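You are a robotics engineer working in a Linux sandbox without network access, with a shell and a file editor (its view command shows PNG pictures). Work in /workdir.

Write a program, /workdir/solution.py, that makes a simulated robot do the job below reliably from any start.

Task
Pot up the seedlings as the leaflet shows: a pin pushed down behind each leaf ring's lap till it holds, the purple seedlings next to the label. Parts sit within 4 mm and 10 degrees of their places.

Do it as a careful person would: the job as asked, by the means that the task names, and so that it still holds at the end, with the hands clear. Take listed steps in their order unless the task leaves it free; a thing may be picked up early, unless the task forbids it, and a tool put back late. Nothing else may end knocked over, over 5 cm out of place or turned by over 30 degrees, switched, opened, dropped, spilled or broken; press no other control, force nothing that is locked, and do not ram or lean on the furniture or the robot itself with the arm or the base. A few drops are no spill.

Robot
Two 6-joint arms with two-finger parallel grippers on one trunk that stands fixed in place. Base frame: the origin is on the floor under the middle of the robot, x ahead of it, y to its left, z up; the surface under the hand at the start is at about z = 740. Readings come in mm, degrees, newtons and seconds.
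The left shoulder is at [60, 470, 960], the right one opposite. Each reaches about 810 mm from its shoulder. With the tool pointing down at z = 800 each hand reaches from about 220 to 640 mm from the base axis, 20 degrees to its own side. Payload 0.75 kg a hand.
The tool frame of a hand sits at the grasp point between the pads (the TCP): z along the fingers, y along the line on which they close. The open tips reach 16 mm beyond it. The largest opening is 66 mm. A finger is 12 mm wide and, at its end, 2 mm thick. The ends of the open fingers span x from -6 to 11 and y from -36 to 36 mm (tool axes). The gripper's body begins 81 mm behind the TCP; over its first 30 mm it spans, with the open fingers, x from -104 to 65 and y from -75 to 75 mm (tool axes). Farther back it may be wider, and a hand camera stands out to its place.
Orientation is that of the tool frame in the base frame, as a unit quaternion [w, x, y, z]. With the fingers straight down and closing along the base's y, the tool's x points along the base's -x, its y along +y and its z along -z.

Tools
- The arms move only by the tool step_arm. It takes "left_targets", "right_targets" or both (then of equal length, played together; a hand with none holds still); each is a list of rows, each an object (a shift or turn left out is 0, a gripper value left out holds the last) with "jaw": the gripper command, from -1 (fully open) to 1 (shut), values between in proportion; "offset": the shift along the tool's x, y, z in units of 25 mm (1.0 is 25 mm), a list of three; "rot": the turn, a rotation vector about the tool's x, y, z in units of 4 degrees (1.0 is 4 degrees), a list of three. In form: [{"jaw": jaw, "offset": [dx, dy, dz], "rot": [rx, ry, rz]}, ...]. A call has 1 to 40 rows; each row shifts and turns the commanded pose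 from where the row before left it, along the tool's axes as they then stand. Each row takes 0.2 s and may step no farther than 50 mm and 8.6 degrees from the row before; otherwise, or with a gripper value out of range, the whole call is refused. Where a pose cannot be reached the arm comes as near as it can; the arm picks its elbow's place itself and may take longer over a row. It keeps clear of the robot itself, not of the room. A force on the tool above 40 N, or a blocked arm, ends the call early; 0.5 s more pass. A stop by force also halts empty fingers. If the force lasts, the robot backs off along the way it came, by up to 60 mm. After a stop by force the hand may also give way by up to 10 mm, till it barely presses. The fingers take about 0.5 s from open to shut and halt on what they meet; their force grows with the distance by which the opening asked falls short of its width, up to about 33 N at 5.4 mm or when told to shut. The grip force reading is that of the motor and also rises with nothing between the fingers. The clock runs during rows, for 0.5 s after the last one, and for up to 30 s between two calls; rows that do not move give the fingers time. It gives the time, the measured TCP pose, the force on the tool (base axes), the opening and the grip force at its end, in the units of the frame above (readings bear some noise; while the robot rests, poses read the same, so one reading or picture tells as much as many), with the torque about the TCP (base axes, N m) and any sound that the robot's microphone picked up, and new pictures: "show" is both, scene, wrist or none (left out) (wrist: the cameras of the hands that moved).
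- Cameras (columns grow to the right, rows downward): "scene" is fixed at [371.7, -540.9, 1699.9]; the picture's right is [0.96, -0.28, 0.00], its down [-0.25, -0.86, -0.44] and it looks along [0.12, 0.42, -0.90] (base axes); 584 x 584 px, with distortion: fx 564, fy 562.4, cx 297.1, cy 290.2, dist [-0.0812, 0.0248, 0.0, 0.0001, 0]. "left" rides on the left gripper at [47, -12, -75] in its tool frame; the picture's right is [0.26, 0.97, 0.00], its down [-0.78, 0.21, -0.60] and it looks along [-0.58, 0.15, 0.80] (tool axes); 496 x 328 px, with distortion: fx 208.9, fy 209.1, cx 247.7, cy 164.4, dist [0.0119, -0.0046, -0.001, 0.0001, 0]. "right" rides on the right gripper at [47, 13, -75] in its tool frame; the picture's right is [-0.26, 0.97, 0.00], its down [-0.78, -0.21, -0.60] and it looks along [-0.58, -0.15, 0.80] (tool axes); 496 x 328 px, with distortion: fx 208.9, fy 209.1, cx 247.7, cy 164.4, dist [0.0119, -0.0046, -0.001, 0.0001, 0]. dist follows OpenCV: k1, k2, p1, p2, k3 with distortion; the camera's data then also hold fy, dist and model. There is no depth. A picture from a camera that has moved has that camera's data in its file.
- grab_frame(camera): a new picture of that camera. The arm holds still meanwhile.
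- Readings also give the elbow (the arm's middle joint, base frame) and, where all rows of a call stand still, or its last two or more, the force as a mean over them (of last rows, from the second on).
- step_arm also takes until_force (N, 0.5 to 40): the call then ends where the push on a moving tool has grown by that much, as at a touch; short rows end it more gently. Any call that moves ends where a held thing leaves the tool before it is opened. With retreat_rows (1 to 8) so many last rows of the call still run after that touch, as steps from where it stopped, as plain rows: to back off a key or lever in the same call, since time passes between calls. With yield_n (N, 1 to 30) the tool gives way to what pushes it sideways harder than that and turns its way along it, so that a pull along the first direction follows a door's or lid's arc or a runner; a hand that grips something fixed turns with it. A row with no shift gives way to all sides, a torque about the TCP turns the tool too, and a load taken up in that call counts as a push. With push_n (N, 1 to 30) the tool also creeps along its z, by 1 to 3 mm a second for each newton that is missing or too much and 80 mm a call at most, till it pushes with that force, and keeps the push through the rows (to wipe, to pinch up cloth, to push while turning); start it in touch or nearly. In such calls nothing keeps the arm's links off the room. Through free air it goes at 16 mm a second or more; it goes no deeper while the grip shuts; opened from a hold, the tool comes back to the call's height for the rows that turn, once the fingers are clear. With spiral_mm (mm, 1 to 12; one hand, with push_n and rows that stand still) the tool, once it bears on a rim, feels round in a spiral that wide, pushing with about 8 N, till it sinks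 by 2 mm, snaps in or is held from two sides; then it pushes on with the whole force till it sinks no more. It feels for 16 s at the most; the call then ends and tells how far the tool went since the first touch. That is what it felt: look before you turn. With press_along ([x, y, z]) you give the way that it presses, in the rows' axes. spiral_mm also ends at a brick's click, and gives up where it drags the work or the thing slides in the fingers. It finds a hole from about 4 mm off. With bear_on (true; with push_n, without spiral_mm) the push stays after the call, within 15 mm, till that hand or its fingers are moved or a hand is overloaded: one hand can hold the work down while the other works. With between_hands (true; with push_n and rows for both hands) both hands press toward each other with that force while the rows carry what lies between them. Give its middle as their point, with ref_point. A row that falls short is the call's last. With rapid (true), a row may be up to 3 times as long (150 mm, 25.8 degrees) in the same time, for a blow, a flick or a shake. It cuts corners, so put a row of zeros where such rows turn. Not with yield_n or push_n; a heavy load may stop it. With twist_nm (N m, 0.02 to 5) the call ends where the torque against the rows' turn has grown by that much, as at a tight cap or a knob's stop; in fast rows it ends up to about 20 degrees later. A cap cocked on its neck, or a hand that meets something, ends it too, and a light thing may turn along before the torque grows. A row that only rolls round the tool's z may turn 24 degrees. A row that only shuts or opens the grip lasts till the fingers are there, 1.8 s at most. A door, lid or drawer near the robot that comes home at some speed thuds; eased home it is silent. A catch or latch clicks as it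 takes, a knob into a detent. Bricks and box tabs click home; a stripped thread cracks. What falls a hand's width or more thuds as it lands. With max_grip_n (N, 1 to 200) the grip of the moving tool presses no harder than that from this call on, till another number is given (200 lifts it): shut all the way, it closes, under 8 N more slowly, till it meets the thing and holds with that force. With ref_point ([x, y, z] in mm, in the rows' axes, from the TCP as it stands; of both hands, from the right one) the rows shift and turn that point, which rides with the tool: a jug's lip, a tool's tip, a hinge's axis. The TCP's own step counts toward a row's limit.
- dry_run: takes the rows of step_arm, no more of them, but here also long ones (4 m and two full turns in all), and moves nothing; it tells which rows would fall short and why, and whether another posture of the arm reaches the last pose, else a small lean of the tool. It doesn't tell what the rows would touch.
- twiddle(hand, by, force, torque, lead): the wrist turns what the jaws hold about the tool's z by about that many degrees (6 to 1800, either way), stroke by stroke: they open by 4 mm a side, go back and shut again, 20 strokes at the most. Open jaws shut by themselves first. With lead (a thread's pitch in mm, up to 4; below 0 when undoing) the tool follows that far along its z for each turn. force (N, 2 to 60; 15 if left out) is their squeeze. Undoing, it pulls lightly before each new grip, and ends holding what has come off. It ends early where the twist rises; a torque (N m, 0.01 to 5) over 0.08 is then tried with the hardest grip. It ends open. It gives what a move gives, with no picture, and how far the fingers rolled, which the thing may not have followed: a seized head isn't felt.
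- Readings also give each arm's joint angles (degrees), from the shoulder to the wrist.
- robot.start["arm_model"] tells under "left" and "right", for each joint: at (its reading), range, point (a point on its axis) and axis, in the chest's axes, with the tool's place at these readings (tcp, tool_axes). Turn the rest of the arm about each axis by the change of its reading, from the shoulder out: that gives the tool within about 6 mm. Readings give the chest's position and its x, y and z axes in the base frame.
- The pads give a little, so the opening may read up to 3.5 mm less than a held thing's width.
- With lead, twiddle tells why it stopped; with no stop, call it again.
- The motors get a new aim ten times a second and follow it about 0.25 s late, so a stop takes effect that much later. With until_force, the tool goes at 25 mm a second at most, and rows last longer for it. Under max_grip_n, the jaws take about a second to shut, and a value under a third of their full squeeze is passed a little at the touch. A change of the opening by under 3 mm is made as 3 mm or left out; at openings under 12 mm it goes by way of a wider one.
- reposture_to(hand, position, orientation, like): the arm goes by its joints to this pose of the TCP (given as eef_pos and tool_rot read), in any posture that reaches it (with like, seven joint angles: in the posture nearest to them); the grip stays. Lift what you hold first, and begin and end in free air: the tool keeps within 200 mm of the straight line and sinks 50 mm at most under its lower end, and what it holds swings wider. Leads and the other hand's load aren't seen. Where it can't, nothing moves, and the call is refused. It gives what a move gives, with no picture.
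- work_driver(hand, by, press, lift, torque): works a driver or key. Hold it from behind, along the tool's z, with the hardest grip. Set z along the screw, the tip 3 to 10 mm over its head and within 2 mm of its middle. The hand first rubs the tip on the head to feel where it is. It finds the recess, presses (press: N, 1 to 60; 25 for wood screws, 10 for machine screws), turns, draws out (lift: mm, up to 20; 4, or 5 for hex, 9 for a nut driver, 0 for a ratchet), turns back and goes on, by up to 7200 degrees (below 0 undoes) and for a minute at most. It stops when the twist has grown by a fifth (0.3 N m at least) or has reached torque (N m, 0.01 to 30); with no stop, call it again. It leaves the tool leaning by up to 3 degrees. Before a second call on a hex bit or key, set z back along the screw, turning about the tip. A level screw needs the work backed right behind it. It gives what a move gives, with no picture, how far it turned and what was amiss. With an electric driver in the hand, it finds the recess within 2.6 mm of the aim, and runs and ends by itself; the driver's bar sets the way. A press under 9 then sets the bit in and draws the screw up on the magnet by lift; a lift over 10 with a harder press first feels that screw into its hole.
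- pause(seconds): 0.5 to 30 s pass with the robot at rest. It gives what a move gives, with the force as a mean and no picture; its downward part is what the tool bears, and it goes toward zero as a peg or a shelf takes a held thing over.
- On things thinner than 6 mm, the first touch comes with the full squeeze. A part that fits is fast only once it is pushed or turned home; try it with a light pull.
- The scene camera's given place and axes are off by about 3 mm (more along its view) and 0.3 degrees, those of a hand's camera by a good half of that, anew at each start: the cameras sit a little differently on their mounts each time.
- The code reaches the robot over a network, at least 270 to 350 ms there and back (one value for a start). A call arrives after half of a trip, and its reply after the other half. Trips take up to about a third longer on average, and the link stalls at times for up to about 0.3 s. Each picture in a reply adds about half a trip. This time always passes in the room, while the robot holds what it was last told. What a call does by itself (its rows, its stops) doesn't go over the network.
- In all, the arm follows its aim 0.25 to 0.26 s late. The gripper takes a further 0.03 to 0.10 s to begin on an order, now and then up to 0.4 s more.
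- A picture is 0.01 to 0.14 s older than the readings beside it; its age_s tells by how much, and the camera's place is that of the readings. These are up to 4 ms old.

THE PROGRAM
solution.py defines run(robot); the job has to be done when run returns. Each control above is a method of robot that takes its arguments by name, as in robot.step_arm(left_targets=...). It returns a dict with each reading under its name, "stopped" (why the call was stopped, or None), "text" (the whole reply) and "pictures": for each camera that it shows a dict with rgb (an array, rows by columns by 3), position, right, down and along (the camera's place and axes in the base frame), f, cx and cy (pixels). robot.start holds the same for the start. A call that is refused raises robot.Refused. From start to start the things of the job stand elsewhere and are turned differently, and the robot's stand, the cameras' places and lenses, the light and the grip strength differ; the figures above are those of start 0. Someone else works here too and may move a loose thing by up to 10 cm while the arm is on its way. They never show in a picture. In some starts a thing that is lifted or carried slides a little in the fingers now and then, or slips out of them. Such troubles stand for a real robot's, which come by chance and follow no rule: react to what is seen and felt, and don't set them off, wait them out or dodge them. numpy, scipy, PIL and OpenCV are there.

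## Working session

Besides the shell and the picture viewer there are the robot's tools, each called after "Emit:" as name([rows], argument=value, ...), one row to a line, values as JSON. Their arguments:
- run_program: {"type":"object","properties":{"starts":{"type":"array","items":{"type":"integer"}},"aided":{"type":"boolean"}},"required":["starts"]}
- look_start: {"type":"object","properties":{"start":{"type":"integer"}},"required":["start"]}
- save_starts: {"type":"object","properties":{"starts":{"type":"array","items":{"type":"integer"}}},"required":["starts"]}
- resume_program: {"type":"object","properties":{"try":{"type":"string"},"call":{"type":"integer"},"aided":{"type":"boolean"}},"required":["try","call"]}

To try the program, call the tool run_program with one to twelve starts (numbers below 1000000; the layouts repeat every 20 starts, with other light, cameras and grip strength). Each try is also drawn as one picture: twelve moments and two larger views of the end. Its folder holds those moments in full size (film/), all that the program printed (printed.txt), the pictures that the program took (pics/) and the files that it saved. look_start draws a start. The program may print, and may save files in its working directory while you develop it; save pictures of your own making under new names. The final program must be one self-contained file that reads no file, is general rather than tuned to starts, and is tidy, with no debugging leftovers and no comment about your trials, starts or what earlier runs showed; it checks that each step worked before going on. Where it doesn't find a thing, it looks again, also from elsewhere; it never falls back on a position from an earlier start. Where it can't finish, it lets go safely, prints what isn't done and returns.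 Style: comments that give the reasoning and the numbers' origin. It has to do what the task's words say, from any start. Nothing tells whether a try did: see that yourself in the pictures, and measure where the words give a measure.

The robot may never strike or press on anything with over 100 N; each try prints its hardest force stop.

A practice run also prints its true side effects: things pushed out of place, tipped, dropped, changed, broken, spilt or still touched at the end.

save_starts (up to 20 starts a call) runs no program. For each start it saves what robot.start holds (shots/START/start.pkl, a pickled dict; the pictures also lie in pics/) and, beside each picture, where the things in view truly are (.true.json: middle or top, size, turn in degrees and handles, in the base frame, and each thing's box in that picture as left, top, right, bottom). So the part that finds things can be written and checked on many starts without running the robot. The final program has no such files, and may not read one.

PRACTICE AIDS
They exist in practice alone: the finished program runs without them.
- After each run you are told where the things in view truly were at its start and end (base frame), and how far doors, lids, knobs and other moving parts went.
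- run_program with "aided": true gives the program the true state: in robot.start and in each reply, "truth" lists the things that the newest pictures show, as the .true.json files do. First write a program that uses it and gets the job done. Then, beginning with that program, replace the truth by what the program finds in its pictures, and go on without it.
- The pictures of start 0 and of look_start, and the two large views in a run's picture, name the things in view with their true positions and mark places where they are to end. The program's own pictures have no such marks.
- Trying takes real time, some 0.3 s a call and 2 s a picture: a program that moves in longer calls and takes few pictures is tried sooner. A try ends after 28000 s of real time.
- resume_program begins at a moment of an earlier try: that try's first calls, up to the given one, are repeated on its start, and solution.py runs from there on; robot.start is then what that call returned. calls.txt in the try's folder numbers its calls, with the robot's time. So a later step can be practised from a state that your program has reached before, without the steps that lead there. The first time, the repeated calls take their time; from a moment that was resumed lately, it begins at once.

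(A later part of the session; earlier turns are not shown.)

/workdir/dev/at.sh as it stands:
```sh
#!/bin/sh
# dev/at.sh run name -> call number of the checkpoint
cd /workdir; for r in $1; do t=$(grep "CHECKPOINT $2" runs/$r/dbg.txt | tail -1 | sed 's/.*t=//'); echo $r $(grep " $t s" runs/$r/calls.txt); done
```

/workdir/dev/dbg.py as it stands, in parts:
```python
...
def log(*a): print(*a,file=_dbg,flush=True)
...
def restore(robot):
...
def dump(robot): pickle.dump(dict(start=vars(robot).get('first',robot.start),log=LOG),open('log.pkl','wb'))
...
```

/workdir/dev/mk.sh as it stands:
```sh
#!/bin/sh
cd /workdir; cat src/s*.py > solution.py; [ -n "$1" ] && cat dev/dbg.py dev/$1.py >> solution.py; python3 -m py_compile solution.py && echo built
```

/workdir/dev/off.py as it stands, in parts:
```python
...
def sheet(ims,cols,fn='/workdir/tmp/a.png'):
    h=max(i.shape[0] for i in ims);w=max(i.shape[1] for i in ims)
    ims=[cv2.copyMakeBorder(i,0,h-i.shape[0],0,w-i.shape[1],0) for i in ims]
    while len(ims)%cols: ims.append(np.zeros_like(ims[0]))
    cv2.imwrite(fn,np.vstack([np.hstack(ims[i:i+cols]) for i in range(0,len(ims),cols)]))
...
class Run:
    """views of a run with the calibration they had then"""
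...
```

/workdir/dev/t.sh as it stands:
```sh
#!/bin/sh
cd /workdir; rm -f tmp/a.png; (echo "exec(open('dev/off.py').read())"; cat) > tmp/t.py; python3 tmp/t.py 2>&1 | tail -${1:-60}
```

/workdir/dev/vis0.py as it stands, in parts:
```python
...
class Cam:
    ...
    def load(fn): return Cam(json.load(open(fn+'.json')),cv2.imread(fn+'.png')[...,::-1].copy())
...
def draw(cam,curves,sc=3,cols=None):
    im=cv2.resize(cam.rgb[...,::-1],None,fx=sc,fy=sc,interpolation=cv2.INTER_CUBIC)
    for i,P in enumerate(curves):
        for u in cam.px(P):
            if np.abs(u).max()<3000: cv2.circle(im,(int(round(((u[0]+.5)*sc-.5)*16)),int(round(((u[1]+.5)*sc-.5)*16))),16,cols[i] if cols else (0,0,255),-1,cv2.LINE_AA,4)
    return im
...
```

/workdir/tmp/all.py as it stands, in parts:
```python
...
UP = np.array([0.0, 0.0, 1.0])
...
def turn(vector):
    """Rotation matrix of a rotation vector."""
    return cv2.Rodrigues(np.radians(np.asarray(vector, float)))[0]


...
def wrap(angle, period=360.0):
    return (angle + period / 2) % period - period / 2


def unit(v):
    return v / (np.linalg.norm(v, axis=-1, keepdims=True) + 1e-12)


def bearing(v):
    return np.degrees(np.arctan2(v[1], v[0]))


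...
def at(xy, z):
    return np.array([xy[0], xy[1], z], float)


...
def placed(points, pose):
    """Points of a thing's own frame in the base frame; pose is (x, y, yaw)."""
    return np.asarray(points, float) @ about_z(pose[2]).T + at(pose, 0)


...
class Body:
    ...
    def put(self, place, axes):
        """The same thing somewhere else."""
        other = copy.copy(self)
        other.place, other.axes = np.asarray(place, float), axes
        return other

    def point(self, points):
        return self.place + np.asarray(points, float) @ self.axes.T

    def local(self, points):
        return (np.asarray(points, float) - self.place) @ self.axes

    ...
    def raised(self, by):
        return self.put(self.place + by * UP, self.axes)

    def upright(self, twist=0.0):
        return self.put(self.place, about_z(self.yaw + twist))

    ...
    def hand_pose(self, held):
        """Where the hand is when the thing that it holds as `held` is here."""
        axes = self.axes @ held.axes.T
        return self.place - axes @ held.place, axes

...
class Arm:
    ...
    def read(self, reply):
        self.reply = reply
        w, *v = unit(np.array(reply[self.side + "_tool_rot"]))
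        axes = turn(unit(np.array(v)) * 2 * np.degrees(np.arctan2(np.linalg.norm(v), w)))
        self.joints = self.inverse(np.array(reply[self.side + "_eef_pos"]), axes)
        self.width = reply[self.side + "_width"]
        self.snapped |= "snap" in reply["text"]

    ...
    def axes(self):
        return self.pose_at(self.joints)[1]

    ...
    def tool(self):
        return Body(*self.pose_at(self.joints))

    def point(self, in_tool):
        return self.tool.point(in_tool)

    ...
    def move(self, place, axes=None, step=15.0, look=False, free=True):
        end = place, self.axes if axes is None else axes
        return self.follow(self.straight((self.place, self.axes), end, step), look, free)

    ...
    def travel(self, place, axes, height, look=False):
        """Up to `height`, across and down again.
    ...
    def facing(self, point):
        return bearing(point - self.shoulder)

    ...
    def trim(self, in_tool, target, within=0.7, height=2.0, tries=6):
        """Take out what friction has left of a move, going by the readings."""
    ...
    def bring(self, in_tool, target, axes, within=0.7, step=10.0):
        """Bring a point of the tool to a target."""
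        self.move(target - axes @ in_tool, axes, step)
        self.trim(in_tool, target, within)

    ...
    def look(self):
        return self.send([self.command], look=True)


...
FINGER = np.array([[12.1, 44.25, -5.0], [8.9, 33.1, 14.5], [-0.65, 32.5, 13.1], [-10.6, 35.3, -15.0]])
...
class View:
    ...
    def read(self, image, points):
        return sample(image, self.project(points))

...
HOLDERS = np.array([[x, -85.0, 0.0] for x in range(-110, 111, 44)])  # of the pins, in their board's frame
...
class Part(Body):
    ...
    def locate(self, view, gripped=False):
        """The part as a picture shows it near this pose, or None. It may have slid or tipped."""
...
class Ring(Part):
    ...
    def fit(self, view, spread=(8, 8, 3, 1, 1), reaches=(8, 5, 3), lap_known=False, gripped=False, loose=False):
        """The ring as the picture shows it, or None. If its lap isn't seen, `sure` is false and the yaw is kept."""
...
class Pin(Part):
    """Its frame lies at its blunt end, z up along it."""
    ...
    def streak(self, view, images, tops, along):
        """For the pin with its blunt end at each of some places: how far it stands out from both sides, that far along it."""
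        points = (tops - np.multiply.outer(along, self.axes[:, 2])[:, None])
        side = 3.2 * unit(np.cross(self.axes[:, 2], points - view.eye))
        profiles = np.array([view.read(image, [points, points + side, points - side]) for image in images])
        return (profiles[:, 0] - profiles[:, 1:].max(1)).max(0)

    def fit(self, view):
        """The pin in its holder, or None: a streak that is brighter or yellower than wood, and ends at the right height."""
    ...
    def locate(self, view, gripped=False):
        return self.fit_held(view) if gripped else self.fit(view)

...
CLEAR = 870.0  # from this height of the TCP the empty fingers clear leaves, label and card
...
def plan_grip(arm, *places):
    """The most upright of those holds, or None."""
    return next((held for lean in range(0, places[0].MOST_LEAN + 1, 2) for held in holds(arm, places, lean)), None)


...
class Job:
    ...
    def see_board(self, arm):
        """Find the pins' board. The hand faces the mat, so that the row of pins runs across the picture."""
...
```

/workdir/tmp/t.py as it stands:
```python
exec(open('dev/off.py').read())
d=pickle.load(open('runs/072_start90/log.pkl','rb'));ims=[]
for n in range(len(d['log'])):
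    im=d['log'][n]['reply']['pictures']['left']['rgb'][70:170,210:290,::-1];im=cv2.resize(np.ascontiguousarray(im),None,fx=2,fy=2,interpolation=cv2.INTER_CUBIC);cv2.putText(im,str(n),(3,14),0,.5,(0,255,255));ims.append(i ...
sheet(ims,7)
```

Emit:
resume_program(try="070_start90", call=322, aided=true)

```text
start 90: the program ran to its end; ended at 923 s after 88 calls; force stops 0; side effects: none; picture: runs/072_start90/film.png
truly, at the start (base frame, mm): black potting tray middle [408.0, 19.0, 757.0], turned -91.0 degrees; rolled leaf ring middle [282.0, 391.0, 765.0], turned -81.0 degrees; green plug seedling middle [281.0, -239.0, 789.0], turned -83.0 degrees; rolled leaf ring middle [274.0, 316.0, 765.0], turned -136.0 degrees; green plug seedling middle [405.0, -305.0, 789.0], turned -83.0 degrees; rolled leaf ring middle [365.0, 380.0, 765.0], turned -36.0 degrees; green plug seedling middle [287.0, -411.0, 789.0], turned -171.0 degrees; rolled leaf ring middle [356.0, 305.0, 765.0], turned -91.0 degrees; purple plug seedling middle [395.0, -225.0, 789.0], turned -83.0 degrees; rolled leaf ring middle [447.0, 374.0, 765.0], turned -116.0 degrees; purple plug seedling middle [291.0, -319.0, 789.0], turned -83.0 degrees; rolled leaf ring middle [439.0, 294.0, 765.0], turned -61.0 degrees; purple plug seedling middle [415.0, -384.0, 789.0], turned -83.0 degrees; yellow row label middle [493.0, -273.0, 789.0], turned -83.0 degrees; palm rib pin middle [268.0, 237.0, 768.0], turned 174.0 degrees; palm rib pin middle [311.0, 232.0, 768.0], turned 174.0 degrees
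truly, at the end (base frame, mm): black potting tray middle [338.0, 25.0, 757.0], turned -179.0 degrees; rolled leaf ring middle [407.0, 74.0, 771.0], turned -178.0 degrees; green plug seedling middle [281.0, -239.0, 789.0], turned -83.0 degrees; rolled leaf ring middle [337.0, 72.0, 771.0], turned 180.0 degrees; green plug seedling middle [405.0, -305.0, 789.0], turned -83.0 degrees; rolled leaf ring middle [338.0, 2.0, 771.0], turned -179.0 degrees; green plug seedling middle [287.0, -411.0, 789.0], turned -171.0 degrees; rolled leaf ring middle [268.0, 2.0, 771.0], turned -180.0 degrees; purple plug seedling middle [395.0, -225.0, 789.0], turned -83.0 degrees; rolled leaf ring middle [267.0, 71.0, 771.0], turned -179.0 degrees; purple plug seedling middle [291.0, -319.0, 789.0], turned -83.0 degrees; rolled leaf ring middle [407.0, 4.0, 771.0], turned -179.0 degrees; purple plug seedling middle [415.0, -384.0, 789.0], turned -83.0 degrees; yellow row label middle [493.0, -273.0, 789.0], turned -83.0 degrees; palm rib pin middle [495.0, 203.0, 770.0], turned 166.0 degrees; parts board middle [404.0, 300.0, 786.0], turned -98.0 degrees
```

```bash
cd /workdir; grep -v view runs/072_start90/dbg.txt | cut -c1-170; dev/t.sh <<'E'
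d=pickle.load(open('runs/072_start90/log.pkl','rb'));ims=[]
for n in range(len(d['log'])):
    im=d['log'][n]['reply']['pictures']['left']['rgb'][70:170,210:290,::-1];im=cv2.resize(np.ascontiguousarray(im),None,fx=2,fy=2,interpolation=cv2.INTER_CUBIC);cv2.putText(im,str(n),(3,14),0,.5,(0,255,255));ims.append(im)
sheet(ims,7)
E
```

```text
0 -0.1 2.5 2.5 [([492.0, 208.0, 769.0], 166.0, 0), ([400.0, 304.0, 786.0], -98.0, 0)]
 STOP left stopped in row 7 (left hand): the held thing left the tool; the commanded pose is now the  [489.38 215.98 794.55] 0.0 22.2
0 -0.7 0.0 0.0 [([495.0, 203.0, 770.0], 166.0, 0), ([404.0, 300.0, 786.0], -98.0, 0)]
0 -0.6 0.0 0.0 [([495.0, 203.0, 770.0], 166.0, 0), ([404.0, 300.0, 786.0], -98.0, 0)]
0.5 -0.9 0.0 0.0 [([495.0, 203.0, 770.0], 166.0, 0), ([404.0, 300.0, 786.0], -98.0, 0)]
0.5 -0.2 0.0 0.0 [([495.0, 203.0, 770.0], 166.0, 0), ([404.0, 300.0, 786.0], -98.0, 0)]
0.5 -1.1 0.0 0.0 [([495.0, 203.0, 770.0], 166.0, 0), ([404.0, 300.0, 786.0], -98.0, 0)]
1 -0.5 0.0 0.0 [([495.0, 203.0, 770.0], 166.0, 0), ([404.0, 300.0, 786.0], -98.0, 0)]
1 -1.0 0.0 0.0 [([495.0, 203.0, 770.0], 166.0, 0), ([404.0, 300.0, 786.0], -98.0, 0)]
1 -1.0 0.0 0.0 [([495.0, 203.0, 770.0], 166.0, 0), ([404.0, 300.0, 786.0], -98.0, 0)]
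1.5 -0.2 0.0 0.0 [([495.0, 203.0, 770.0], 166.0, 0), ([404.0, 300.0, 786.0], -98.0, 0)]
1.5 -0.0 0.0 0.0 [([495.0, 203.0, 770.0], 166.0, 0), ([404.0, 300.0, 786.0], -98.0, 0)]
1.5 -0.1 0.0 0.0 [([495.0, 203.0, 770.0], 166.0, 0), ([404.0, 300.0, 786.0], -98.0, 0)]
2 -1.0 0.0 0.0 [([495.0, 203.0, 770.0], 166.0, 0), ([404.0, 300.0, 786.0], -98.0, 0)]
2 -0.6 0.0 0.0 [([495.0, 203.0, 770.0], 166.0, 0), ([404.0, 300.0, 786.0], -98.0, 0)]
2 -0.6 0.0 0.0 [([495.0, 203.0, 770.0], 166.0, 0), ([404.0, 300.0, 786.0], -98.0, 0)]
-1 -0.8 0.0 0.0 [([495.0, 203.0, 770.0], 166.0, 0), ([404.0, 300.0, 786.0], -98.0, 0)]
-1 -1.0 0.0 0.0 [([495.0, 203.0, 770.0], 166.0, 0), ([404.0, 300.0, 786.0], -98.0, 0)]
-2 -0.4 0.0 0.0 [([495.0, 203.0, 770.0], 166.0, 0), ([404.0, 300.0, 786.0], -98.0, 0)]
-2 -0.5 0.0 0.0 [([495.0, 203.0, 770.0], 166.0, 0), ([404.0, 300.0, 786.0], -98.0, 0)]
-3 -1.3 0.0 0.0 [([495.0, 203.0, 770.0], 166.0, 0), ([404.0, 300.0, 786.0], -98.0, 0)]
-3 -0.6 0.0 0.0 [([495.0, 203.0, 770.0], 166.0, 0), ([404.0, 300.0, 786.0], -98.0, 0)]
```

View /workdir/tmp/a.png

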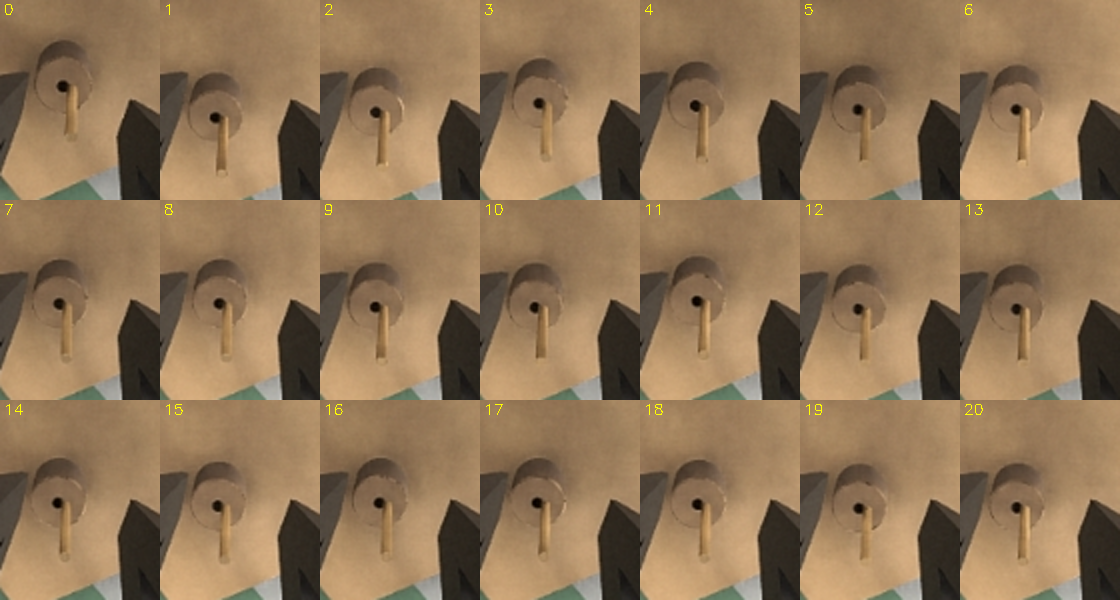

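```bash
cd /workdir; dev/t.sh 30 <<'E'
def leanfit(pin,view,L=24):
    images=[cv2.GaussianBlur(view.rgb@np.float32(mix),(0,0),0.5)/view.around for mix in ([0.2,0.2,0.2],[0.65,0.35,-0.8])]
    y=view.tool.axes[:,1];best=None
    for d in np.arange(-3,3.1,.2):
        up=unit(L*UP-d*y);p=pin.put(pin.place,np.c_[pin.axes[:,:2],up])
        offs=np.arange(-2.5,2.6,.1);s=p.streak(view,images,pin.place+np.outer(offs,y),np.linspace(1,L-2,12)).mean(0)
        if best is None or s.max()>best[0]: best=(s.max(),offs[s.argmax()],offs[s.argmax()]+d)
    return best
R0=Run('070_start90');R=Run('071_start90');R.robot=R0.robot
for l in R.log: l['error']=R0.log[88]['error'];l['mount']=R0.log[88]['mount']
print(R0.log[88]['mount'],R0.log[88]['error'])
p=np.array([485.8,220.6,787.9]);ims=[]
for n in (0,1,3):
    v=R[n];q=Pin(p,np.eye(3)).fit(v) if n!=1 else Pin(p,np.eye(3));s,top,bore=leanfit(q,v);y=v.tool.axes[:,1]
    print(n,v.tool.local(p),v.tool.local(q.place),s,v.tool.local(q.place+top*y),v.tool.local(q.place+bore*y-24*UP),v.tool.axes[2])
    ims.append(draw(v,pts=[v.tool.point([[4,0,z] for z in range(7,40,4)]),v.tool.point((FINGER-[0,33-v.width/2,0])),v.tool.point((FINGER-[0,33-v.width/2,0])*[1,-1,1])],sc=5,crop=(210,80,290,170),text=n))
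sheet(ims,3)
E
```

```text
[ 44.61 -10.68 -75.1 ] [ -0.53  -0.02   0.05   4.97  -1.09  -4.32 -10.6   -3.13  -2.89]
0 [4.78 0.18 7.27] [ 7.22 -0.4   7.26] 14.635185 [ 7.22 -0.6   7.26] [ 7.25  0.   31.26] [-0. -0. -1.]
1 [4.78 0.18 7.27] [4.78 0.18 7.27] 23.272512 [ 4.78 -0.62  7.27] [ 4.82  1.58 31.27] [-0. -0. -1.]
3 [4.78 0.18 7.27] [6.58 0.37 7.26] 16.421255 [6.58 0.47 7.26] [ 6.61  0.27 31.26] [-0. -0. -1.]
```

View /workdir/tmp/a.png

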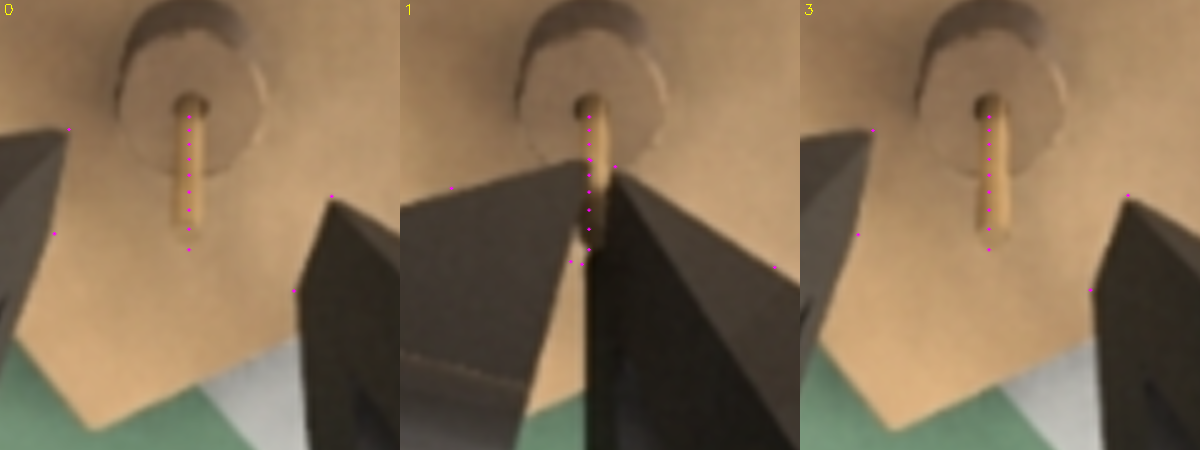

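```bash
cd /workdir; cat > dev/e28.py <<'E'
def run(robot):
    j=restore(robot);a=j.left
    def where(): return [(t['centre'][:2],t['yaw']) for t in a.reply.get('truth',[]) if ('board' in t['name'] and t['centre'][1]>0)]
    def step(ws,f): a.read(robot.step_arm(left_targets=[{'jaw':1-2*w/66} for w in ws],max_grip_n=f));return a.width
    S={'slow':lambda:(step([0]*7,4),step([0]*3,25))[1],'fast':lambda:step([0]*5,200),'ramp':lambda:step([16,12,8,8,4.5,4.5,0,0,0],200)}
    try:
      for k,name in enumerate(['slow','fast','ramp','ramp','fast','slow']):
        bp=j.see_board(a);part=Pin(at(placed(HOLDERS[k],bp),j.board+40),np.eye(3));a.opening=24
        for _ in range(2):
            part=part.upright(a.facing(part.place)-185-part.yaw);held=plan_grip(a,part)
            part=part.locate(a.travel(*part.raised(35).hand_pose(held),CLEAR if not _ else 0,look=True))
        place,axes=part.hand_pose(held);a.move(place+15*UP,axes);a.bring(held.place,part.place,axes,0.5);a.look();y=axes[:,1];out=[]
        for off in [s*m for m in (0.5,1,1.5,2,2.5,3) for s in (1,-1,1,-1)]:
            a.astray=False;a.trim(held.place,part.place+off*y,0.35,np.inf,3);got=(a.point(held.place)-part.place)@y
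            w=S[name]();step([24]*3,200);out.append('%+.1f:%.1f'%(got,w))
            if w>2.15 or w<.5: break
        a.look();log(k,name,'dir %.0f'%wrap(bearing(y)-bp[2]),' '.join(out),where());a.move(a.place+40*UP)
    finally: dump(robot)
E
dev/mk.sh e28; dev/at.sh 070_start90 ring
```

```text
built
070_start90 145 423.7 s step_arm
```

Emit:
resume_program(try="070_start90", call=145, aided=true)

```text
start 90: the program ran to its end; ended at 1541 s after 595 calls; force stops 1, the hardest at 40 N; side effects: none; picture: runs/073_start90/film.png
truly, at the start (base frame, mm): black potting tray middle [408.0, 19.0, 757.0], turned -91.0 degrees; rolled leaf ring middle [282.0, 391.0, 765.0], turned -81.0 degrees; green plug seedling middle [281.0, -239.0, 789.0], turned -83.0 degrees; rolled leaf ring middle [274.0, 316.0, 765.0], turned -136.0 degrees; green plug seedling middle [405.0, -305.0, 789.0], turned -83.0 degrees; rolled leaf ring middle [365.0, 380.0, 765.0], turned -36.0 degrees; green plug seedling middle [287.0, -411.0, 789.0], turned -171.0 degrees; rolled leaf ring middle [356.0, 305.0, 765.0], turned -91.0 degrees; purple plug seedling middle [395.0, -225.0, 789.0], turned -83.0 degrees; rolled leaf ring middle [447.0, 374.0, 765.0], turned -116.0 degrees; purple plug seedling middle [291.0, -319.0, 789.0], turned -83.0 degrees; rolled leaf ring middle [439.0, 294.0, 765.0], turned -61.0 degrees; purple plug seedling middle [415.0, -384.0, 789.0], turned -83.0 degrees; yellow row label middle [493.0, -273.0, 789.0], turned -83.0 degrees; palm rib pin middle [268.0, 237.0, 768.0], turned 174.0 degrees; palm rib pin middle [311.0, 232.0, 768.0], turned 174.0 degrees
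truly, at the end (base frame, mm): black potting tray middle [338.0, 25.0, 757.0], turned -179.0 degrees; rolled leaf ring middle [407.0, 74.0, 771.0], turned -178.0 degrees; green plug seedling middle [281.0, -239.0, 789.0], turned -83.0 degrees; rolled leaf ring middle [338.0, 73.0, 771.0], turned 180.0 degrees; green plug seedling middle [405.0, -305.0, 789.0], turned -83.0 degrees; rolled leaf ring middle [340.0, 3.0, 771.0], turned -180.0 degrees; green plug seedling middle [287.0, -411.0, 789.0], turned -171.0 degrees; rolled leaf ring middle [269.0, 2.0, 771.0], turned -180.0 degrees; purple plug seedling middle [395.0, -225.0, 789.0], turned -83.0 degrees; rolled leaf ring middle [268.0, 71.0, 771.0], turned -179.0 degrees; purple plug seedling middle [291.0, -319.0, 789.0], turned -83.0 degrees; rolled leaf ring middle [409.0, 4.0, 771.0], turned -179.0 degrees; purple plug seedling middle [415.0, -384.0, 789.0], turned -83.0 degrees; yellow row label middle [493.0, -273.0, 789.0], turned -83.0 degrees; palm rib pin middle [473.0, 204.0, 768.0], turned -62.0 degrees; parts board middle [379.0, 299.0, 786.0], turned -96.0 degrees
```

```bash
cd /workdir; grep -v view runs/073_start90/dbg.txt | cut -c1-300; dev/t.sh <<'E'
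d=pickle.load(open('runs/073_start90/log.pkl','rb'));ims=[]
for n in range(len(d['log'])):
  if d['log'][n]['tag']=='':
    im=d['log'][n]['reply']['pictures']['left']['rgb'][70:170,210:290,::-1];im=cv2.resize(np.ascontiguousarray(im),None,fx=2.5,fy=2.5,interpolation=cv2.INTER_CUBIC);cv2.putText(im,str(n),(3,14),0,.5,(0,255,255));ims.append(im)
sheet(ims,6)
E
```

```text
state /workdir/runs/070_start90/ring.state
 STOP left stopped in row 1 (left hand): the force on the tool passed its limit at 40 N (the readings [268.41 236.22 796.08] 2.1 0.0
0 slow dir 27 +0.3:1.3 -0.4:1.3 +0.5:1.3 -0.4:1.3 +1.4:1.3 -0.8:1.3 +0.4:1.3 -0.9:1.3 +1.3:1.3 -2.4:1.3 +1.9:0.0 []
1 fast dir 29 +0.3:1.3 -0.9:1.3 +0.5:1.3 +0.0:1.3 +1.2:1.3 -1.1:1.3 +0.8:1.3 -1.1:1.3 +0.7:1.3 -2.1:1.3 +1.8:1.3 -1.8:1.3 +1.8:1.3 -1.9:1.3 +2.2:1.3 -2.1:1.3 +2.7:1.3 -2.7:1.3 +2.6:1.3 -2.8:1.3 +2.9:1.3 -2.8:1.3 +3.5:1.3 -2.8:1.3 []
2 ramp dir 31 +0.7:1.1 -1.6:1.1 +0.5:1.3 -0.1:1.3 +0.9:1.3 -0.8:1.1 +0.6:1.1 -0.6:1.1 +1.7:1.1 -1.6:1.1 +1.9:1.1 -1.3:1.1 +2.1:1.1 -2.3:1.1 +1.5:1.1 -2.2:1.1 +2.9:1.1 -3.3:1.1 +2.7:1.1 -2.8:1.3 +3.3:1.1 -3.3:1.1 +3.0:1.1 -3.3:1.1 []
3 ramp dir 34 +0.9:1.1 -0.5:1.1 +0.5:1.1 -0.3:1.1 +0.8:1.3 -1.3:1.3 +0.9:1.3 -1.0:1.3 +1.3:1.1 -1.0:1.3 +1.3:1.3 -1.8:1.3 +2.5:1.3 -1.6:1.3 +1.0:1.3 -1.6:1.1 +2.1:1.3 -2.4:1.1 +3.0:1.1 -2.7:1.1 +3.8:1.1 -3.2:1.1 +3.2:1.1 -3.1:1.3 []
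4 fast dir 38 +0.6:1.3 +0.0:1.3 +1.0:1.3 -0.1:1.3 +1.4:1.3 -1.2:1.3 +1.5:1.3 -1.1:1.3 +2.1:1.1 -1.3:1.3 +1.3:1.5 -1.6:1.3 +1.9:1.3 -2.0:1.3 +2.0:1.3 -1.9:1.3 +2.9:1.3 -2.8:1.1 +2.2:1.3 -2.5:1.1 +2.8:1.3 -3.3:1.1 +2.7:1.3 -2.9:1.3 []
5 slow dir 41 +0.4:1.3 -0.3:1.3 +1.0:1.3 -0.8:1.3 +0.9:1.3 -1.3:0.0 [([379.0, 299.0], -96.0)]
Traceback (most recent call last):
  File "/workdir/tmp/t.py", line 6, in <module>
    sheet(ims,6)
    ~~~~~^^^^^^^
  File "<string>", line 30, in sheet
ValueError: max() iterable argument is empty
```

View /workdir/tmp/a.png

```text
The path /workdir/tmp/a.png does not exist. Please provide a valid path.
```

```bash
cd /workdir; dev/t.sh <<'E'
d=pickle.load(open('runs/073_start90/log.pkl','rb'));ims=[]
for n in range(len(d['log'])):
  if '_follow' not in d['log'][n]['tag']:
    im=d['log'][n]['reply']['pictures']['left']['rgb'][70:170,210:290,::-1];im=cv2.resize(np.ascontiguousarray(im),None,fx=2.5,fy=2.5,interpolation=cv2.INTER_CUBIC);cv2.putText(im,str(n),(3,14),0,.5,(0,255,255));ims.append(im)
    print(n,[(t['centre'],t['tilt']) for t in d['log'][n]['reply']['truth'] if 'pin' in t['name']])
sheet(ims,6)
E
```

```text
5 [([268.0, 237.0, 768.0], 2)]
6 [([283.0, 219.0, 768.0], 7), ([414.0, 212.0, 768.0], 7)]
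10 [([283.0, 219.0, 768.0], 7), ([326.0, 216.0, 768.0], 7)]
11 [([284.0, 212.0, 768.0], 7), ([328.0, 210.0, 768.0], 4)]
15 [([328.0, 210.0, 768.0], 4), ([372.0, 208.0, 768.0], 7)]
16 [([326.0, 206.0, 768.0], 7), ([372.0, 205.0, 768.0], 2)]
20 [([372.0, 205.0, 768.0], 2), ([414.0, 204.0, 768.0], 7)]
21 [([369.0, 207.0, 768.0], 0), ([413.0, 204.0, 768.0], 5)]
25 [([413.0, 204.0, 768.0], 5), ([457.0, 204.0, 768.0], 3)]
26 [([412.0, 202.0, 768.0], 7), ([457.0, 200.0, 768.0], 1)]
30 [([457.0, 200.0, 768.0], 1), ([501.0, 196.0, 768.0], 7)]
31 [([473.0, 204.0, 768.0], 8)]
```

View /workdir/tmp/a.png

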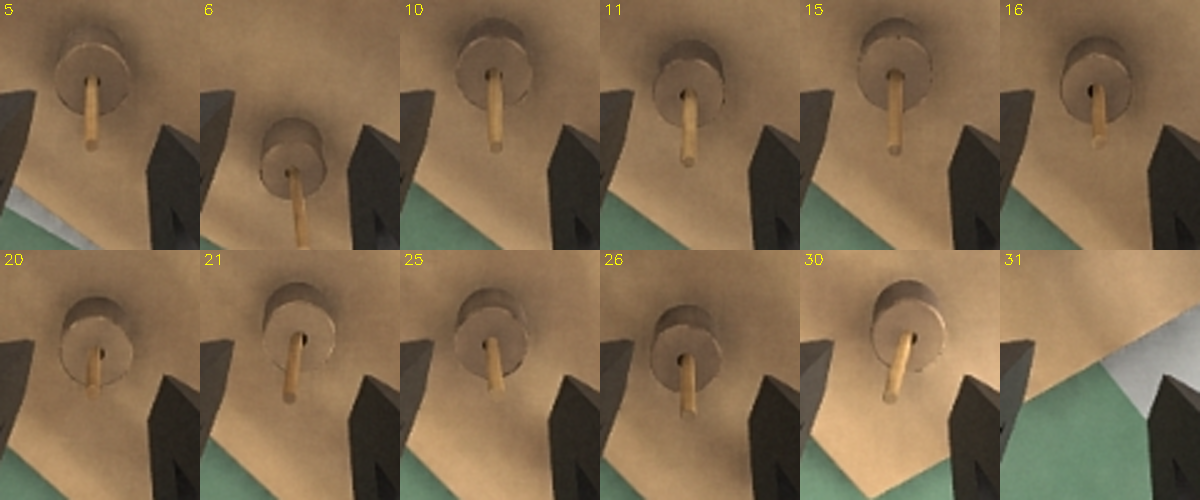

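```bash
cd /workdir; for r in 063 064; do echo == $r; grep -v "  view" runs/${r}_start63/dbg.txt | cut -c1-200 | head -24; tail -22 runs/${r}_start63/solution.py | grep -A30 "^def run" | cut -c1-200 | tail -9; done
```

```text
== 063
time: 688.2
left_eef_pos: [536.4, 211.6, 801.0]
left_tool_rot: [-0.005, 0.406, 0.914, -0.013]
left_force: [-0.7, -1.1, -0.2]
left_mean force: [-1.4, 0.6, -0.01]
left_torque: [-0.18, -0.03, -0.02]
left_width: 2.2
left_grip_force: 27.8
left_joint angles: [27.9, 48.9, 0.0, 62.9, 1.6, 68.7, -20.6]
left_elbow: [293.8, 346.0, 1112.0]
right_eef_pos: [308.9, -484.4, 974.5]
right_tool_rot: [0.022, -0.017, 0.999, -0.035]
right_force: [1.7, 0.2, 1.1]
right_mean force: [0.98, 0.5, 0.65]
right_torque: [-0.03, 0.03, -0.07]
right_width: 66.0
right_grip_force: 0.0
right_joint angles: [-0.1, -20.0, 0.0, 127.2, -4.3, 70.3, -0.7]
right_elbow: [13.1, -470.2, 1262.1]
left joints allow a turn about the tool's z of: [150.0, -190.0]
chest position: [0.0, -0.0, 960.0]
chest axes: [[1.0, 0.0, 0.0], [0.0, 1.0, 0.0], [0.0, 0.0, 1.0]]
[{'name': 'palm rib pin', 'centre': [309.0, 54.0, 786.0], 'size': [3.0, 3.0, 40.0], 'yaw': -135.0, 'tilt': 0, 'foot_top_z': [766.0, 806.0]}, {'name': 'palm rib pin', 'centre': [379.0, 54.0, 787.0], 's
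gripped t=688.2 l [536.4 211.6 801. ] F [-0.7 -1.1 -0.2] w 2.2 g 27.8 cmd-q [-0.02 -1.19 -0.6   0.   -0.05 -0.1 ] None
    log(r['text'][:900]); log([t for t in r['truth'] if 'pin' in t['name'] or 'board' in t['name']])
    a=Arm(type('R',(),{'start':pickle.load(open('/workdir/shots/3/start.pkl','rb'))}),'left');a.robot=robot;a.read(r)
    a.command=a.joints+a.lead(a.joints,0);a.opening=0
    say(a,'gripped');log('lean',tilt_of(-a.axes[:,2]),a.joints)
    p=a.place.copy()
    up=(a.axes.T@UP/25)
    for i in range(14):
        a.read(robot.step_arm(left_targets=[{'jaw':1,'offset':(up*4).tolist()}],show='wrist'))
        log(a.place-p,a.force,a.reply['left_torque'],a.width,[(t['centre'],t['tilt']) for t in a.reply['truth'] if ('pin' in t['name'] and t['centre'][1]>170) or ('board' in t['name'] and t['centre'][
== 064
[535.7 212.3 799.1]
[-0.1  0.1  0. ] [-4.1  1.1 -0.9] 24.4 0.1 [([531.0, 212.0, 768.0], 2), ([436.0, 306.0, 786.0], 0)]
[-0.8  0.   0.9] [-3.1  2.3 -0.2] 2.0 4.9 [([531.0, 213.0, 768.0], 1), ([436.0, 306.0, 786.0], 0)]
[-0.8  0.   0.9] [-3.8  0.7  0.1] 1.2 28.0 [([531.0, 213.0, 768.0], 1), ([436.0, 306.0, 786.0], 0)]
[-3.3  1.4 39.6] [ 1.5 -1.  -4.2] 1.4 28.0 [([530.0, 214.0, 807.0], 4), ([436.0, 306.0, 786.0], 0)]
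    a=Arm(type('R',(),{'start':pickle.load(open('/workdir/shots/3/start.pkl','rb'))}),'left');a.robot=robot;a.read(r)
    p=a.place.copy();log(p)
    def step(jaw,up=0,n=1,**k):
        a.read(robot.step_arm(left_targets=[{'jaw':jaw,'offset':(a.axes.T@UP/25*up).tolist()}]*n,show='wrist',**k))
        log(a.place-p,a.force,a.width,a.reply['left_grip_force'],[(t['centre'],t['tilt']) for t in a.reply['truth'] if ('pin' in t['name'] and t['centre'][1]>170) or ('board' in t['name'] and t['centr
    step(1-48/66)
    step(1,n=9,max_grip_n=4)
    step(1,n=4,max_grip_n=200)
    step(1,10,5)
```

```bash
cd /workdir; python3 - <<'E'
s=open('dev/e28.py').read()
s=s.replace("enumerate(['slow','fast','ramp','ramp','fast','slow'])","[(5,'fast'),(5,'ramp'),(0,'fast'),(0,'ramp'),(2,'slow'),(3,'slow'),(1,'slow'),(4,'slow')]")
s=s.replace("for m in (0.5,1,1.5,2,2.5,3)","for m in (0.3,0.6,1,1,1.5,1.5,2)").replace("out.append('%+.1f:%.1f'%(got,w))","out.append('%.1f'%w)")
open('dev/e28.py','w').write(s)
E
dev/mk.sh e28
```

```text
built
```

Emit:
resume_program(try="070_start90", call=145, aided=true)

```text
start 90: the program ran to its end; ended at 2466 s after 1061 calls; force stops 3, the hardest at 40 N; side effects: none; picture: runs/074_start90/film.png
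truly, at the start (base frame, mm): black potting tray middle [408.0, 19.0, 757.0], turned -91.0 degrees; rolled leaf ring middle [282.0, 391.0, 765.0], turned -81.0 degrees; green plug seedling middle [281.0, -239.0, 789.0], turned -83.0 degrees; rolled leaf ring middle [274.0, 316.0, 765.0], turned -136.0 degrees; green plug seedling middle [405.0, -305.0, 789.0], turned -83.0 degrees; rolled leaf ring middle [365.0, 380.0, 765.0], turned -36.0 degrees; green plug seedling middle [287.0, -411.0, 789.0], turned -171.0 degrees; rolled leaf ring middle [356.0, 305.0, 765.0], turned -91.0 degrees; purple plug seedling middle [395.0, -225.0, 789.0], turned -83.0 degrees; rolled leaf ring middle [447.0, 374.0, 765.0], turned -116.0 degrees; purple plug seedling middle [291.0, -319.0, 789.0], turned -83.0 degrees; rolled leaf ring middle [439.0, 294.0, 765.0], turned -61.0 degrees; purple plug seedling middle [415.0, -384.0, 789.0], turned -83.0 degrees; yellow row label middle [493.0, -273.0, 789.0], turned -83.0 degrees; palm rib pin middle [268.0, 237.0, 768.0], turned 174.0 degrees; palm rib pin middle [311.0, 232.0, 768.0], turned 174.0 degrees
truly, at the end (base frame, mm): black potting tray middle [338.0, 25.0, 757.0], turned -179.0 degrees; rolled leaf ring middle [407.0, 74.0, 771.0], turned -178.0 degrees; green plug seedling middle [281.0, -239.0, 789.0], turned -83.0 degrees; rolled leaf ring middle [338.0, 73.0, 771.0], turned 180.0 degrees; green plug seedling middle [405.0, -305.0, 789.0], turned -83.0 degrees; rolled leaf ring middle [340.0, 3.0, 771.0], turned -180.0 degrees; green plug seedling middle [287.0, -411.0, 789.0], turned -171.0 degrees; rolled leaf ring middle [269.0, 2.0, 771.0], turned -180.0 degrees; purple plug seedling middle [395.0,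 -225.0, 789.0], turned -83.0 degrees; rolled leaf ring middle [268.0, 71.0, 771.0], turned -179.0 degrees; purple plug seedling middle [291.0, -319.0, 789.0], turned -83.0 degrees; rolled leaf ring middle [409.0, 4.0, 771.0], turned -179.0 degrees; purple plug seedling middle [415.0, -384.0, 789.0], turned -83.0 degrees; yellow row label middle [493.0, -273.0, 789.0], turned -83.0 degrees; palm rib pin middle [417.0, 220.0, 768.0], turned -153.0 degrees; palm rib pin middle [460.0, 218.0, 768.0], turned -151.0 degrees
```

```bash
cd /workdir; grep -v view runs/074_start90/dbg.txt | cut -c1-300; cat > dev/jam.py <<'E'
def jam(run):
  d=pickle.load(open(f'runs/{run}/log.pkl','rb'));ims=[]
  for n in range(len(d['log'])):
    if '_follow' not in d['log'][n]['tag']:
      im=d['log'][n]['reply']['pictures']['left']['rgb'][70:170,210:290,::-1];im=cv2.resize(np.ascontiguousarray(im),None,fx=1.8,fy=1.8,interpolation=cv2.INTER_CUBIC);cv2.putText(im,str(n),(3,14),0,.5,(0,255,255));ims.append(im)
  sheet(ims,8)
E
dev/t.sh <<'E'
exec(open('dev/jam.py').read());jam('074_start90')
E
```

```text
state /workdir/runs/070_start90/ring.state
5 fast dir 45 1.1 1.1 1.1 1.1 1.3 1.3 1.3 1.3 1.3 1.5 1.3 1.3 1.3 1.3 1.3 1.3 1.3 1.3 1.3 1.5 1.5 1.3 1.3 1.3 1.3 1.1 1.3 1.3 [([395.0, 306.0], -97.0)]
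 STOP left stopped in row 8 (left hand): the force on the tool passed its limit at 40 N (the readings [488.94 214.55 800.08] 1.3 28.8
5 ramp dir 45 1.3 1.3 1.3 1.3 1.3 1.3 1.3 1.3 1.3 1.3 1.3 1.3 1.3 1.3 1.3 1.3 1.3 1.3 1.3 1.3 1.3 1.3 1.3 1.3 1.3 1.3 0.0 [([404.0, 302.0], -96.0)]
0 fast dir 28 1.1 1.1 1.3 1.3 1.3 1.5 1.3 1.3 1.3 1.3 1.3 1.1 1.3 1.3 1.3 1.3 1.3 0.0 [([402.0, 304.0], -97.0)]
0 ramp dir 29 1.5 1.3 1.3 1.3 1.3 1.3 1.3 1.3 1.3 1.3 1.3 1.3 1.3 1.3 1.3 1.3 1.3 1.3 1.3 1.3 1.3 1.3 1.3 1.3 1.3 1.3 1.3 1.3 [([401.0, 305.0], -97.0)]
2 slow dir 37 1.1 1.1 1.1 1.3 1.3 1.1 1.3 1.3 1.3 1.3 1.3 1.3 1.3 1.1 1.3 1.3 1.3 1.3 1.3 1.3 1.3 1.3 1.1 1.1 1.3 1.3 1.3 1.3 [([396.0, 307.0], -97.0)]
3 slow dir 41 1.3 1.3 1.3 1.3 1.1 1.3 1.3 1.3 1.3 1.1 1.1 1.1 0.0 [([397.0, 313.0], -96.0)]
 STOP left stopped in row 1 (left hand): the force on the tool passed its limit at 40 N (the readings [316.16 237.43 795.23] 1.7 14.7
1 slow dir 34 1.3 1.1 1.3 1.3 1.1 1.1 1.1 1.3 1.3 1.3 1.3 1.3 1.3 1.3 1.3 1.3 1.1 1.3 1.1 1.3 1.3 1.3 1.3 1.3 1.3 1.1 0.0 []
 STOP left stopped in row 1 (left hand): the force on the tool passed its limit at 40 N (the readings [457.98 225.73 794.12] 2.5 2.3
4 slow dir 42 1.3 1.3 1.3 1.3 1.3 1.3 1.3 1.3 1.3 1.3 1.3 1.3 1.3 1.3 1.3 1.3 1.3 1.3 1.3 1.3 1.3 1.3 1.3 1.3 1.1 1.1 1.3 1.3 [([410.0, 307.0], -95.0)]
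```

View /workdir/tmp/a.png

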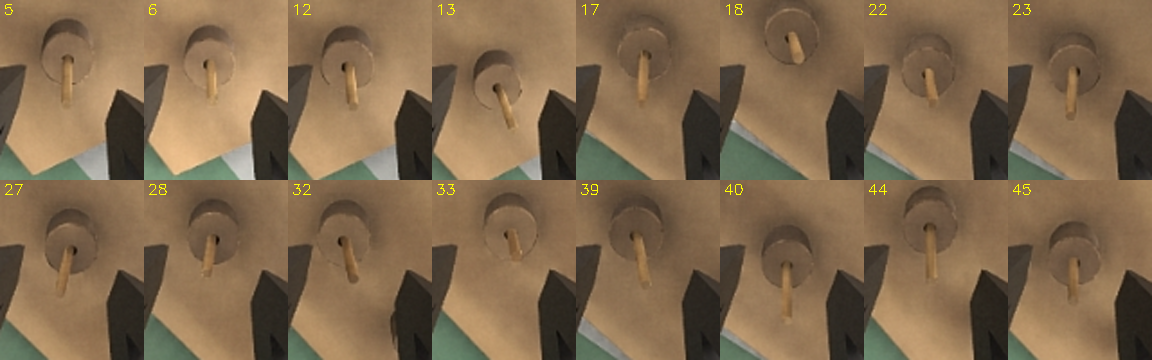

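```bash
cd /workdir; python3 - <<'E'
s=open('dev/e28.py').read()
s=s.replace("[(5,'fast'),(5,'ramp'),(0,'fast'),(0,'ramp'),(2,'slow'),(3,'slow'),(1,'slow'),(4,'slow')]","[(k,'slow') for k in (5,0,2,3,1,4)]")
s=s.replace("        place,axes=part.hand_pose(held);","        x=part.hand_pose(held)[1][:,0];T=turn(3*x);part=part.put(part.foot+T@(40*UP),T@part.axes)\n        place,axes=part.hand_pose(held);")
open('dev/e28.py','w').write(s)
E
dev/mk.sh e28
```

```text
built
```

Emit:
resume_program(try="070_start90", call=145, aided=true)

```text
start 90: the program ran to its end; ended at 1936 s after 782 calls; force stops 2, the hardest at 40 N; side effects: none; picture: runs/075_start90/film.png
truly, at the start (base frame, mm): black potting tray middle [408.0, 19.0, 757.0], turned -91.0 degrees; rolled leaf ring middle [282.0, 391.0, 765.0], turned -81.0 degrees; green plug seedling middle [281.0, -239.0, 789.0], turned -83.0 degrees; rolled leaf ring middle [274.0, 316.0, 765.0], turned -136.0 degrees; green plug seedling middle [405.0, -305.0, 789.0], turned -83.0 degrees; rolled leaf ring middle [365.0, 380.0, 765.0], turned -36.0 degrees; green plug seedling middle [287.0, -411.0, 789.0], turned -171.0 degrees; rolled leaf ring middle [356.0, 305.0, 765.0], turned -91.0 degrees; purple plug seedling middle [395.0, -225.0, 789.0], turned -83.0 degrees; rolled leaf ring middle [447.0, 374.0, 765.0], turned -116.0 degrees; purple plug seedling middle [291.0, -319.0, 789.0], turned -83.0 degrees; rolled leaf ring middle [439.0, 294.0, 765.0], turned -61.0 degrees; purple plug seedling middle [415.0, -384.0, 789.0], turned -83.0 degrees; yellow row label middle [493.0, -273.0, 789.0], turned -83.0 degrees; palm rib pin middle [268.0, 237.0, 768.0], turned 174.0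 degrees; palm rib pin middle [311.0, 232.0, 768.0], turned 174.0 degrees
truly, at the end (base frame, mm): black potting tray middle [338.0, 25.0, 757.0], turned -179.0 degrees; rolled leaf ring middle [407.0, 74.0, 771.0], turned -178.0 degrees; green plug seedling middle [281.0, -239.0, 789.0], turned -83.0 degrees; rolled leaf ring middle [338.0, 73.0, 771.0], turned 180.0 degrees; green plug seedling middle [405.0, -305.0, 789.0], turned -83.0 degrees; rolled leaf ring middle [340.0, 3.0, 771.0], turned -180.0 degrees; green plug seedling middle [287.0, -411.0, 789.0], turned -171.0 degrees; rolled leaf ring middle [269.0, 2.0, 771.0], turned -180.0 degrees; purple plug seedling middle [395.0, -225.0, 789.0], turned -83.0 degrees; rolled leaf ring middle [268.0, 71.0, 771.0], turned -179.0 degrees; purple plug seedling middle [291.0, -319.0, 789.0], turned -83.0 degrees; rolled leaf ring middle [409.0, 4.0, 771.0], turned -179.0 degrees; purple plug seedling middle [415.0, -384.0, 789.0], turned -83.0 degrees; yellow row label middle [493.0, -273.0, 789.0], turned -83.0 degrees; palm rib pin middle [426.0, 232.0, 768.0], turned 111.0 degrees; palm rib pin middle [469.0, 227.0, 768.0], turned -41.0 degrees
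```

```bash
cd /workdir; grep -v view runs/075_start90/dbg.txt | cut -c1-300
```

```text
state /workdir/runs/070_start90/ring.state
5 slow dir 45 1.3 1.3 1.3 1.3 1.3 1.3 1.3 1.3 1.3 1.3 1.3 1.3 1.3 1.3 1.3 1.3 1.3 1.3 1.3 1.3 1.3 1.3 1.3 1.3 1.1 1.1 1.1 0.0 [([398.0, 302.0], -95.0)]
 STOP left stopped in row 1 (left hand): the force on the tool passed its limit at 40 N (the readings [276.29 224.89 795.85] 2.1 3.1
0 slow dir 26 1.1 1.1 1.1 1.1 1.3 1.3 1.3 1.3 1.1 1.1 1.1 1.3 1.3 1.3 1.3 1.3 1.3 1.3 1.3 1.3 1.1 1.1 1.1 1.1 1.1 1.3 1.3 1.3 [([399.0, 298.0], -95.0)]
2 slow dir 35 1.1 1.1 1.1 1.1 1.1 1.3 1.3 1.3 1.3 1.3 1.1 1.1 1.3 1.3 1.3 1.3 1.3 1.3 0.0 []
3 slow dir 38 1.3 1.1 1.3 1.3 1.3 1.3 1.1 0.0 [([403.0, 303.0], -94.0)]
1 slow dir 30 1.3 1.3 1.3 1.1 1.1 1.3 1.3 1.3 1.3 1.3 1.3 1.3 1.3 1.3 1.3 1.3 1.3 1.3 1.3 1.3 1.3 1.3 1.3 1.3 1.1 1.3 1.3 1.3 []
 STOP left stopped in row 1 (left hand): the force on the tool passed its limit at 40 N (the readings [458.62 215.07 800.15] 2.1 0.0
4 slow dir 41 1.3 1.3 1.3 1.3 1.3 1.3 1.3 1.3 1.3 1.3 1.3 1.3 1.3 1.3 1.3 1.3 1.3 0.0 [([378.0, 324.0], -97.0)]
```

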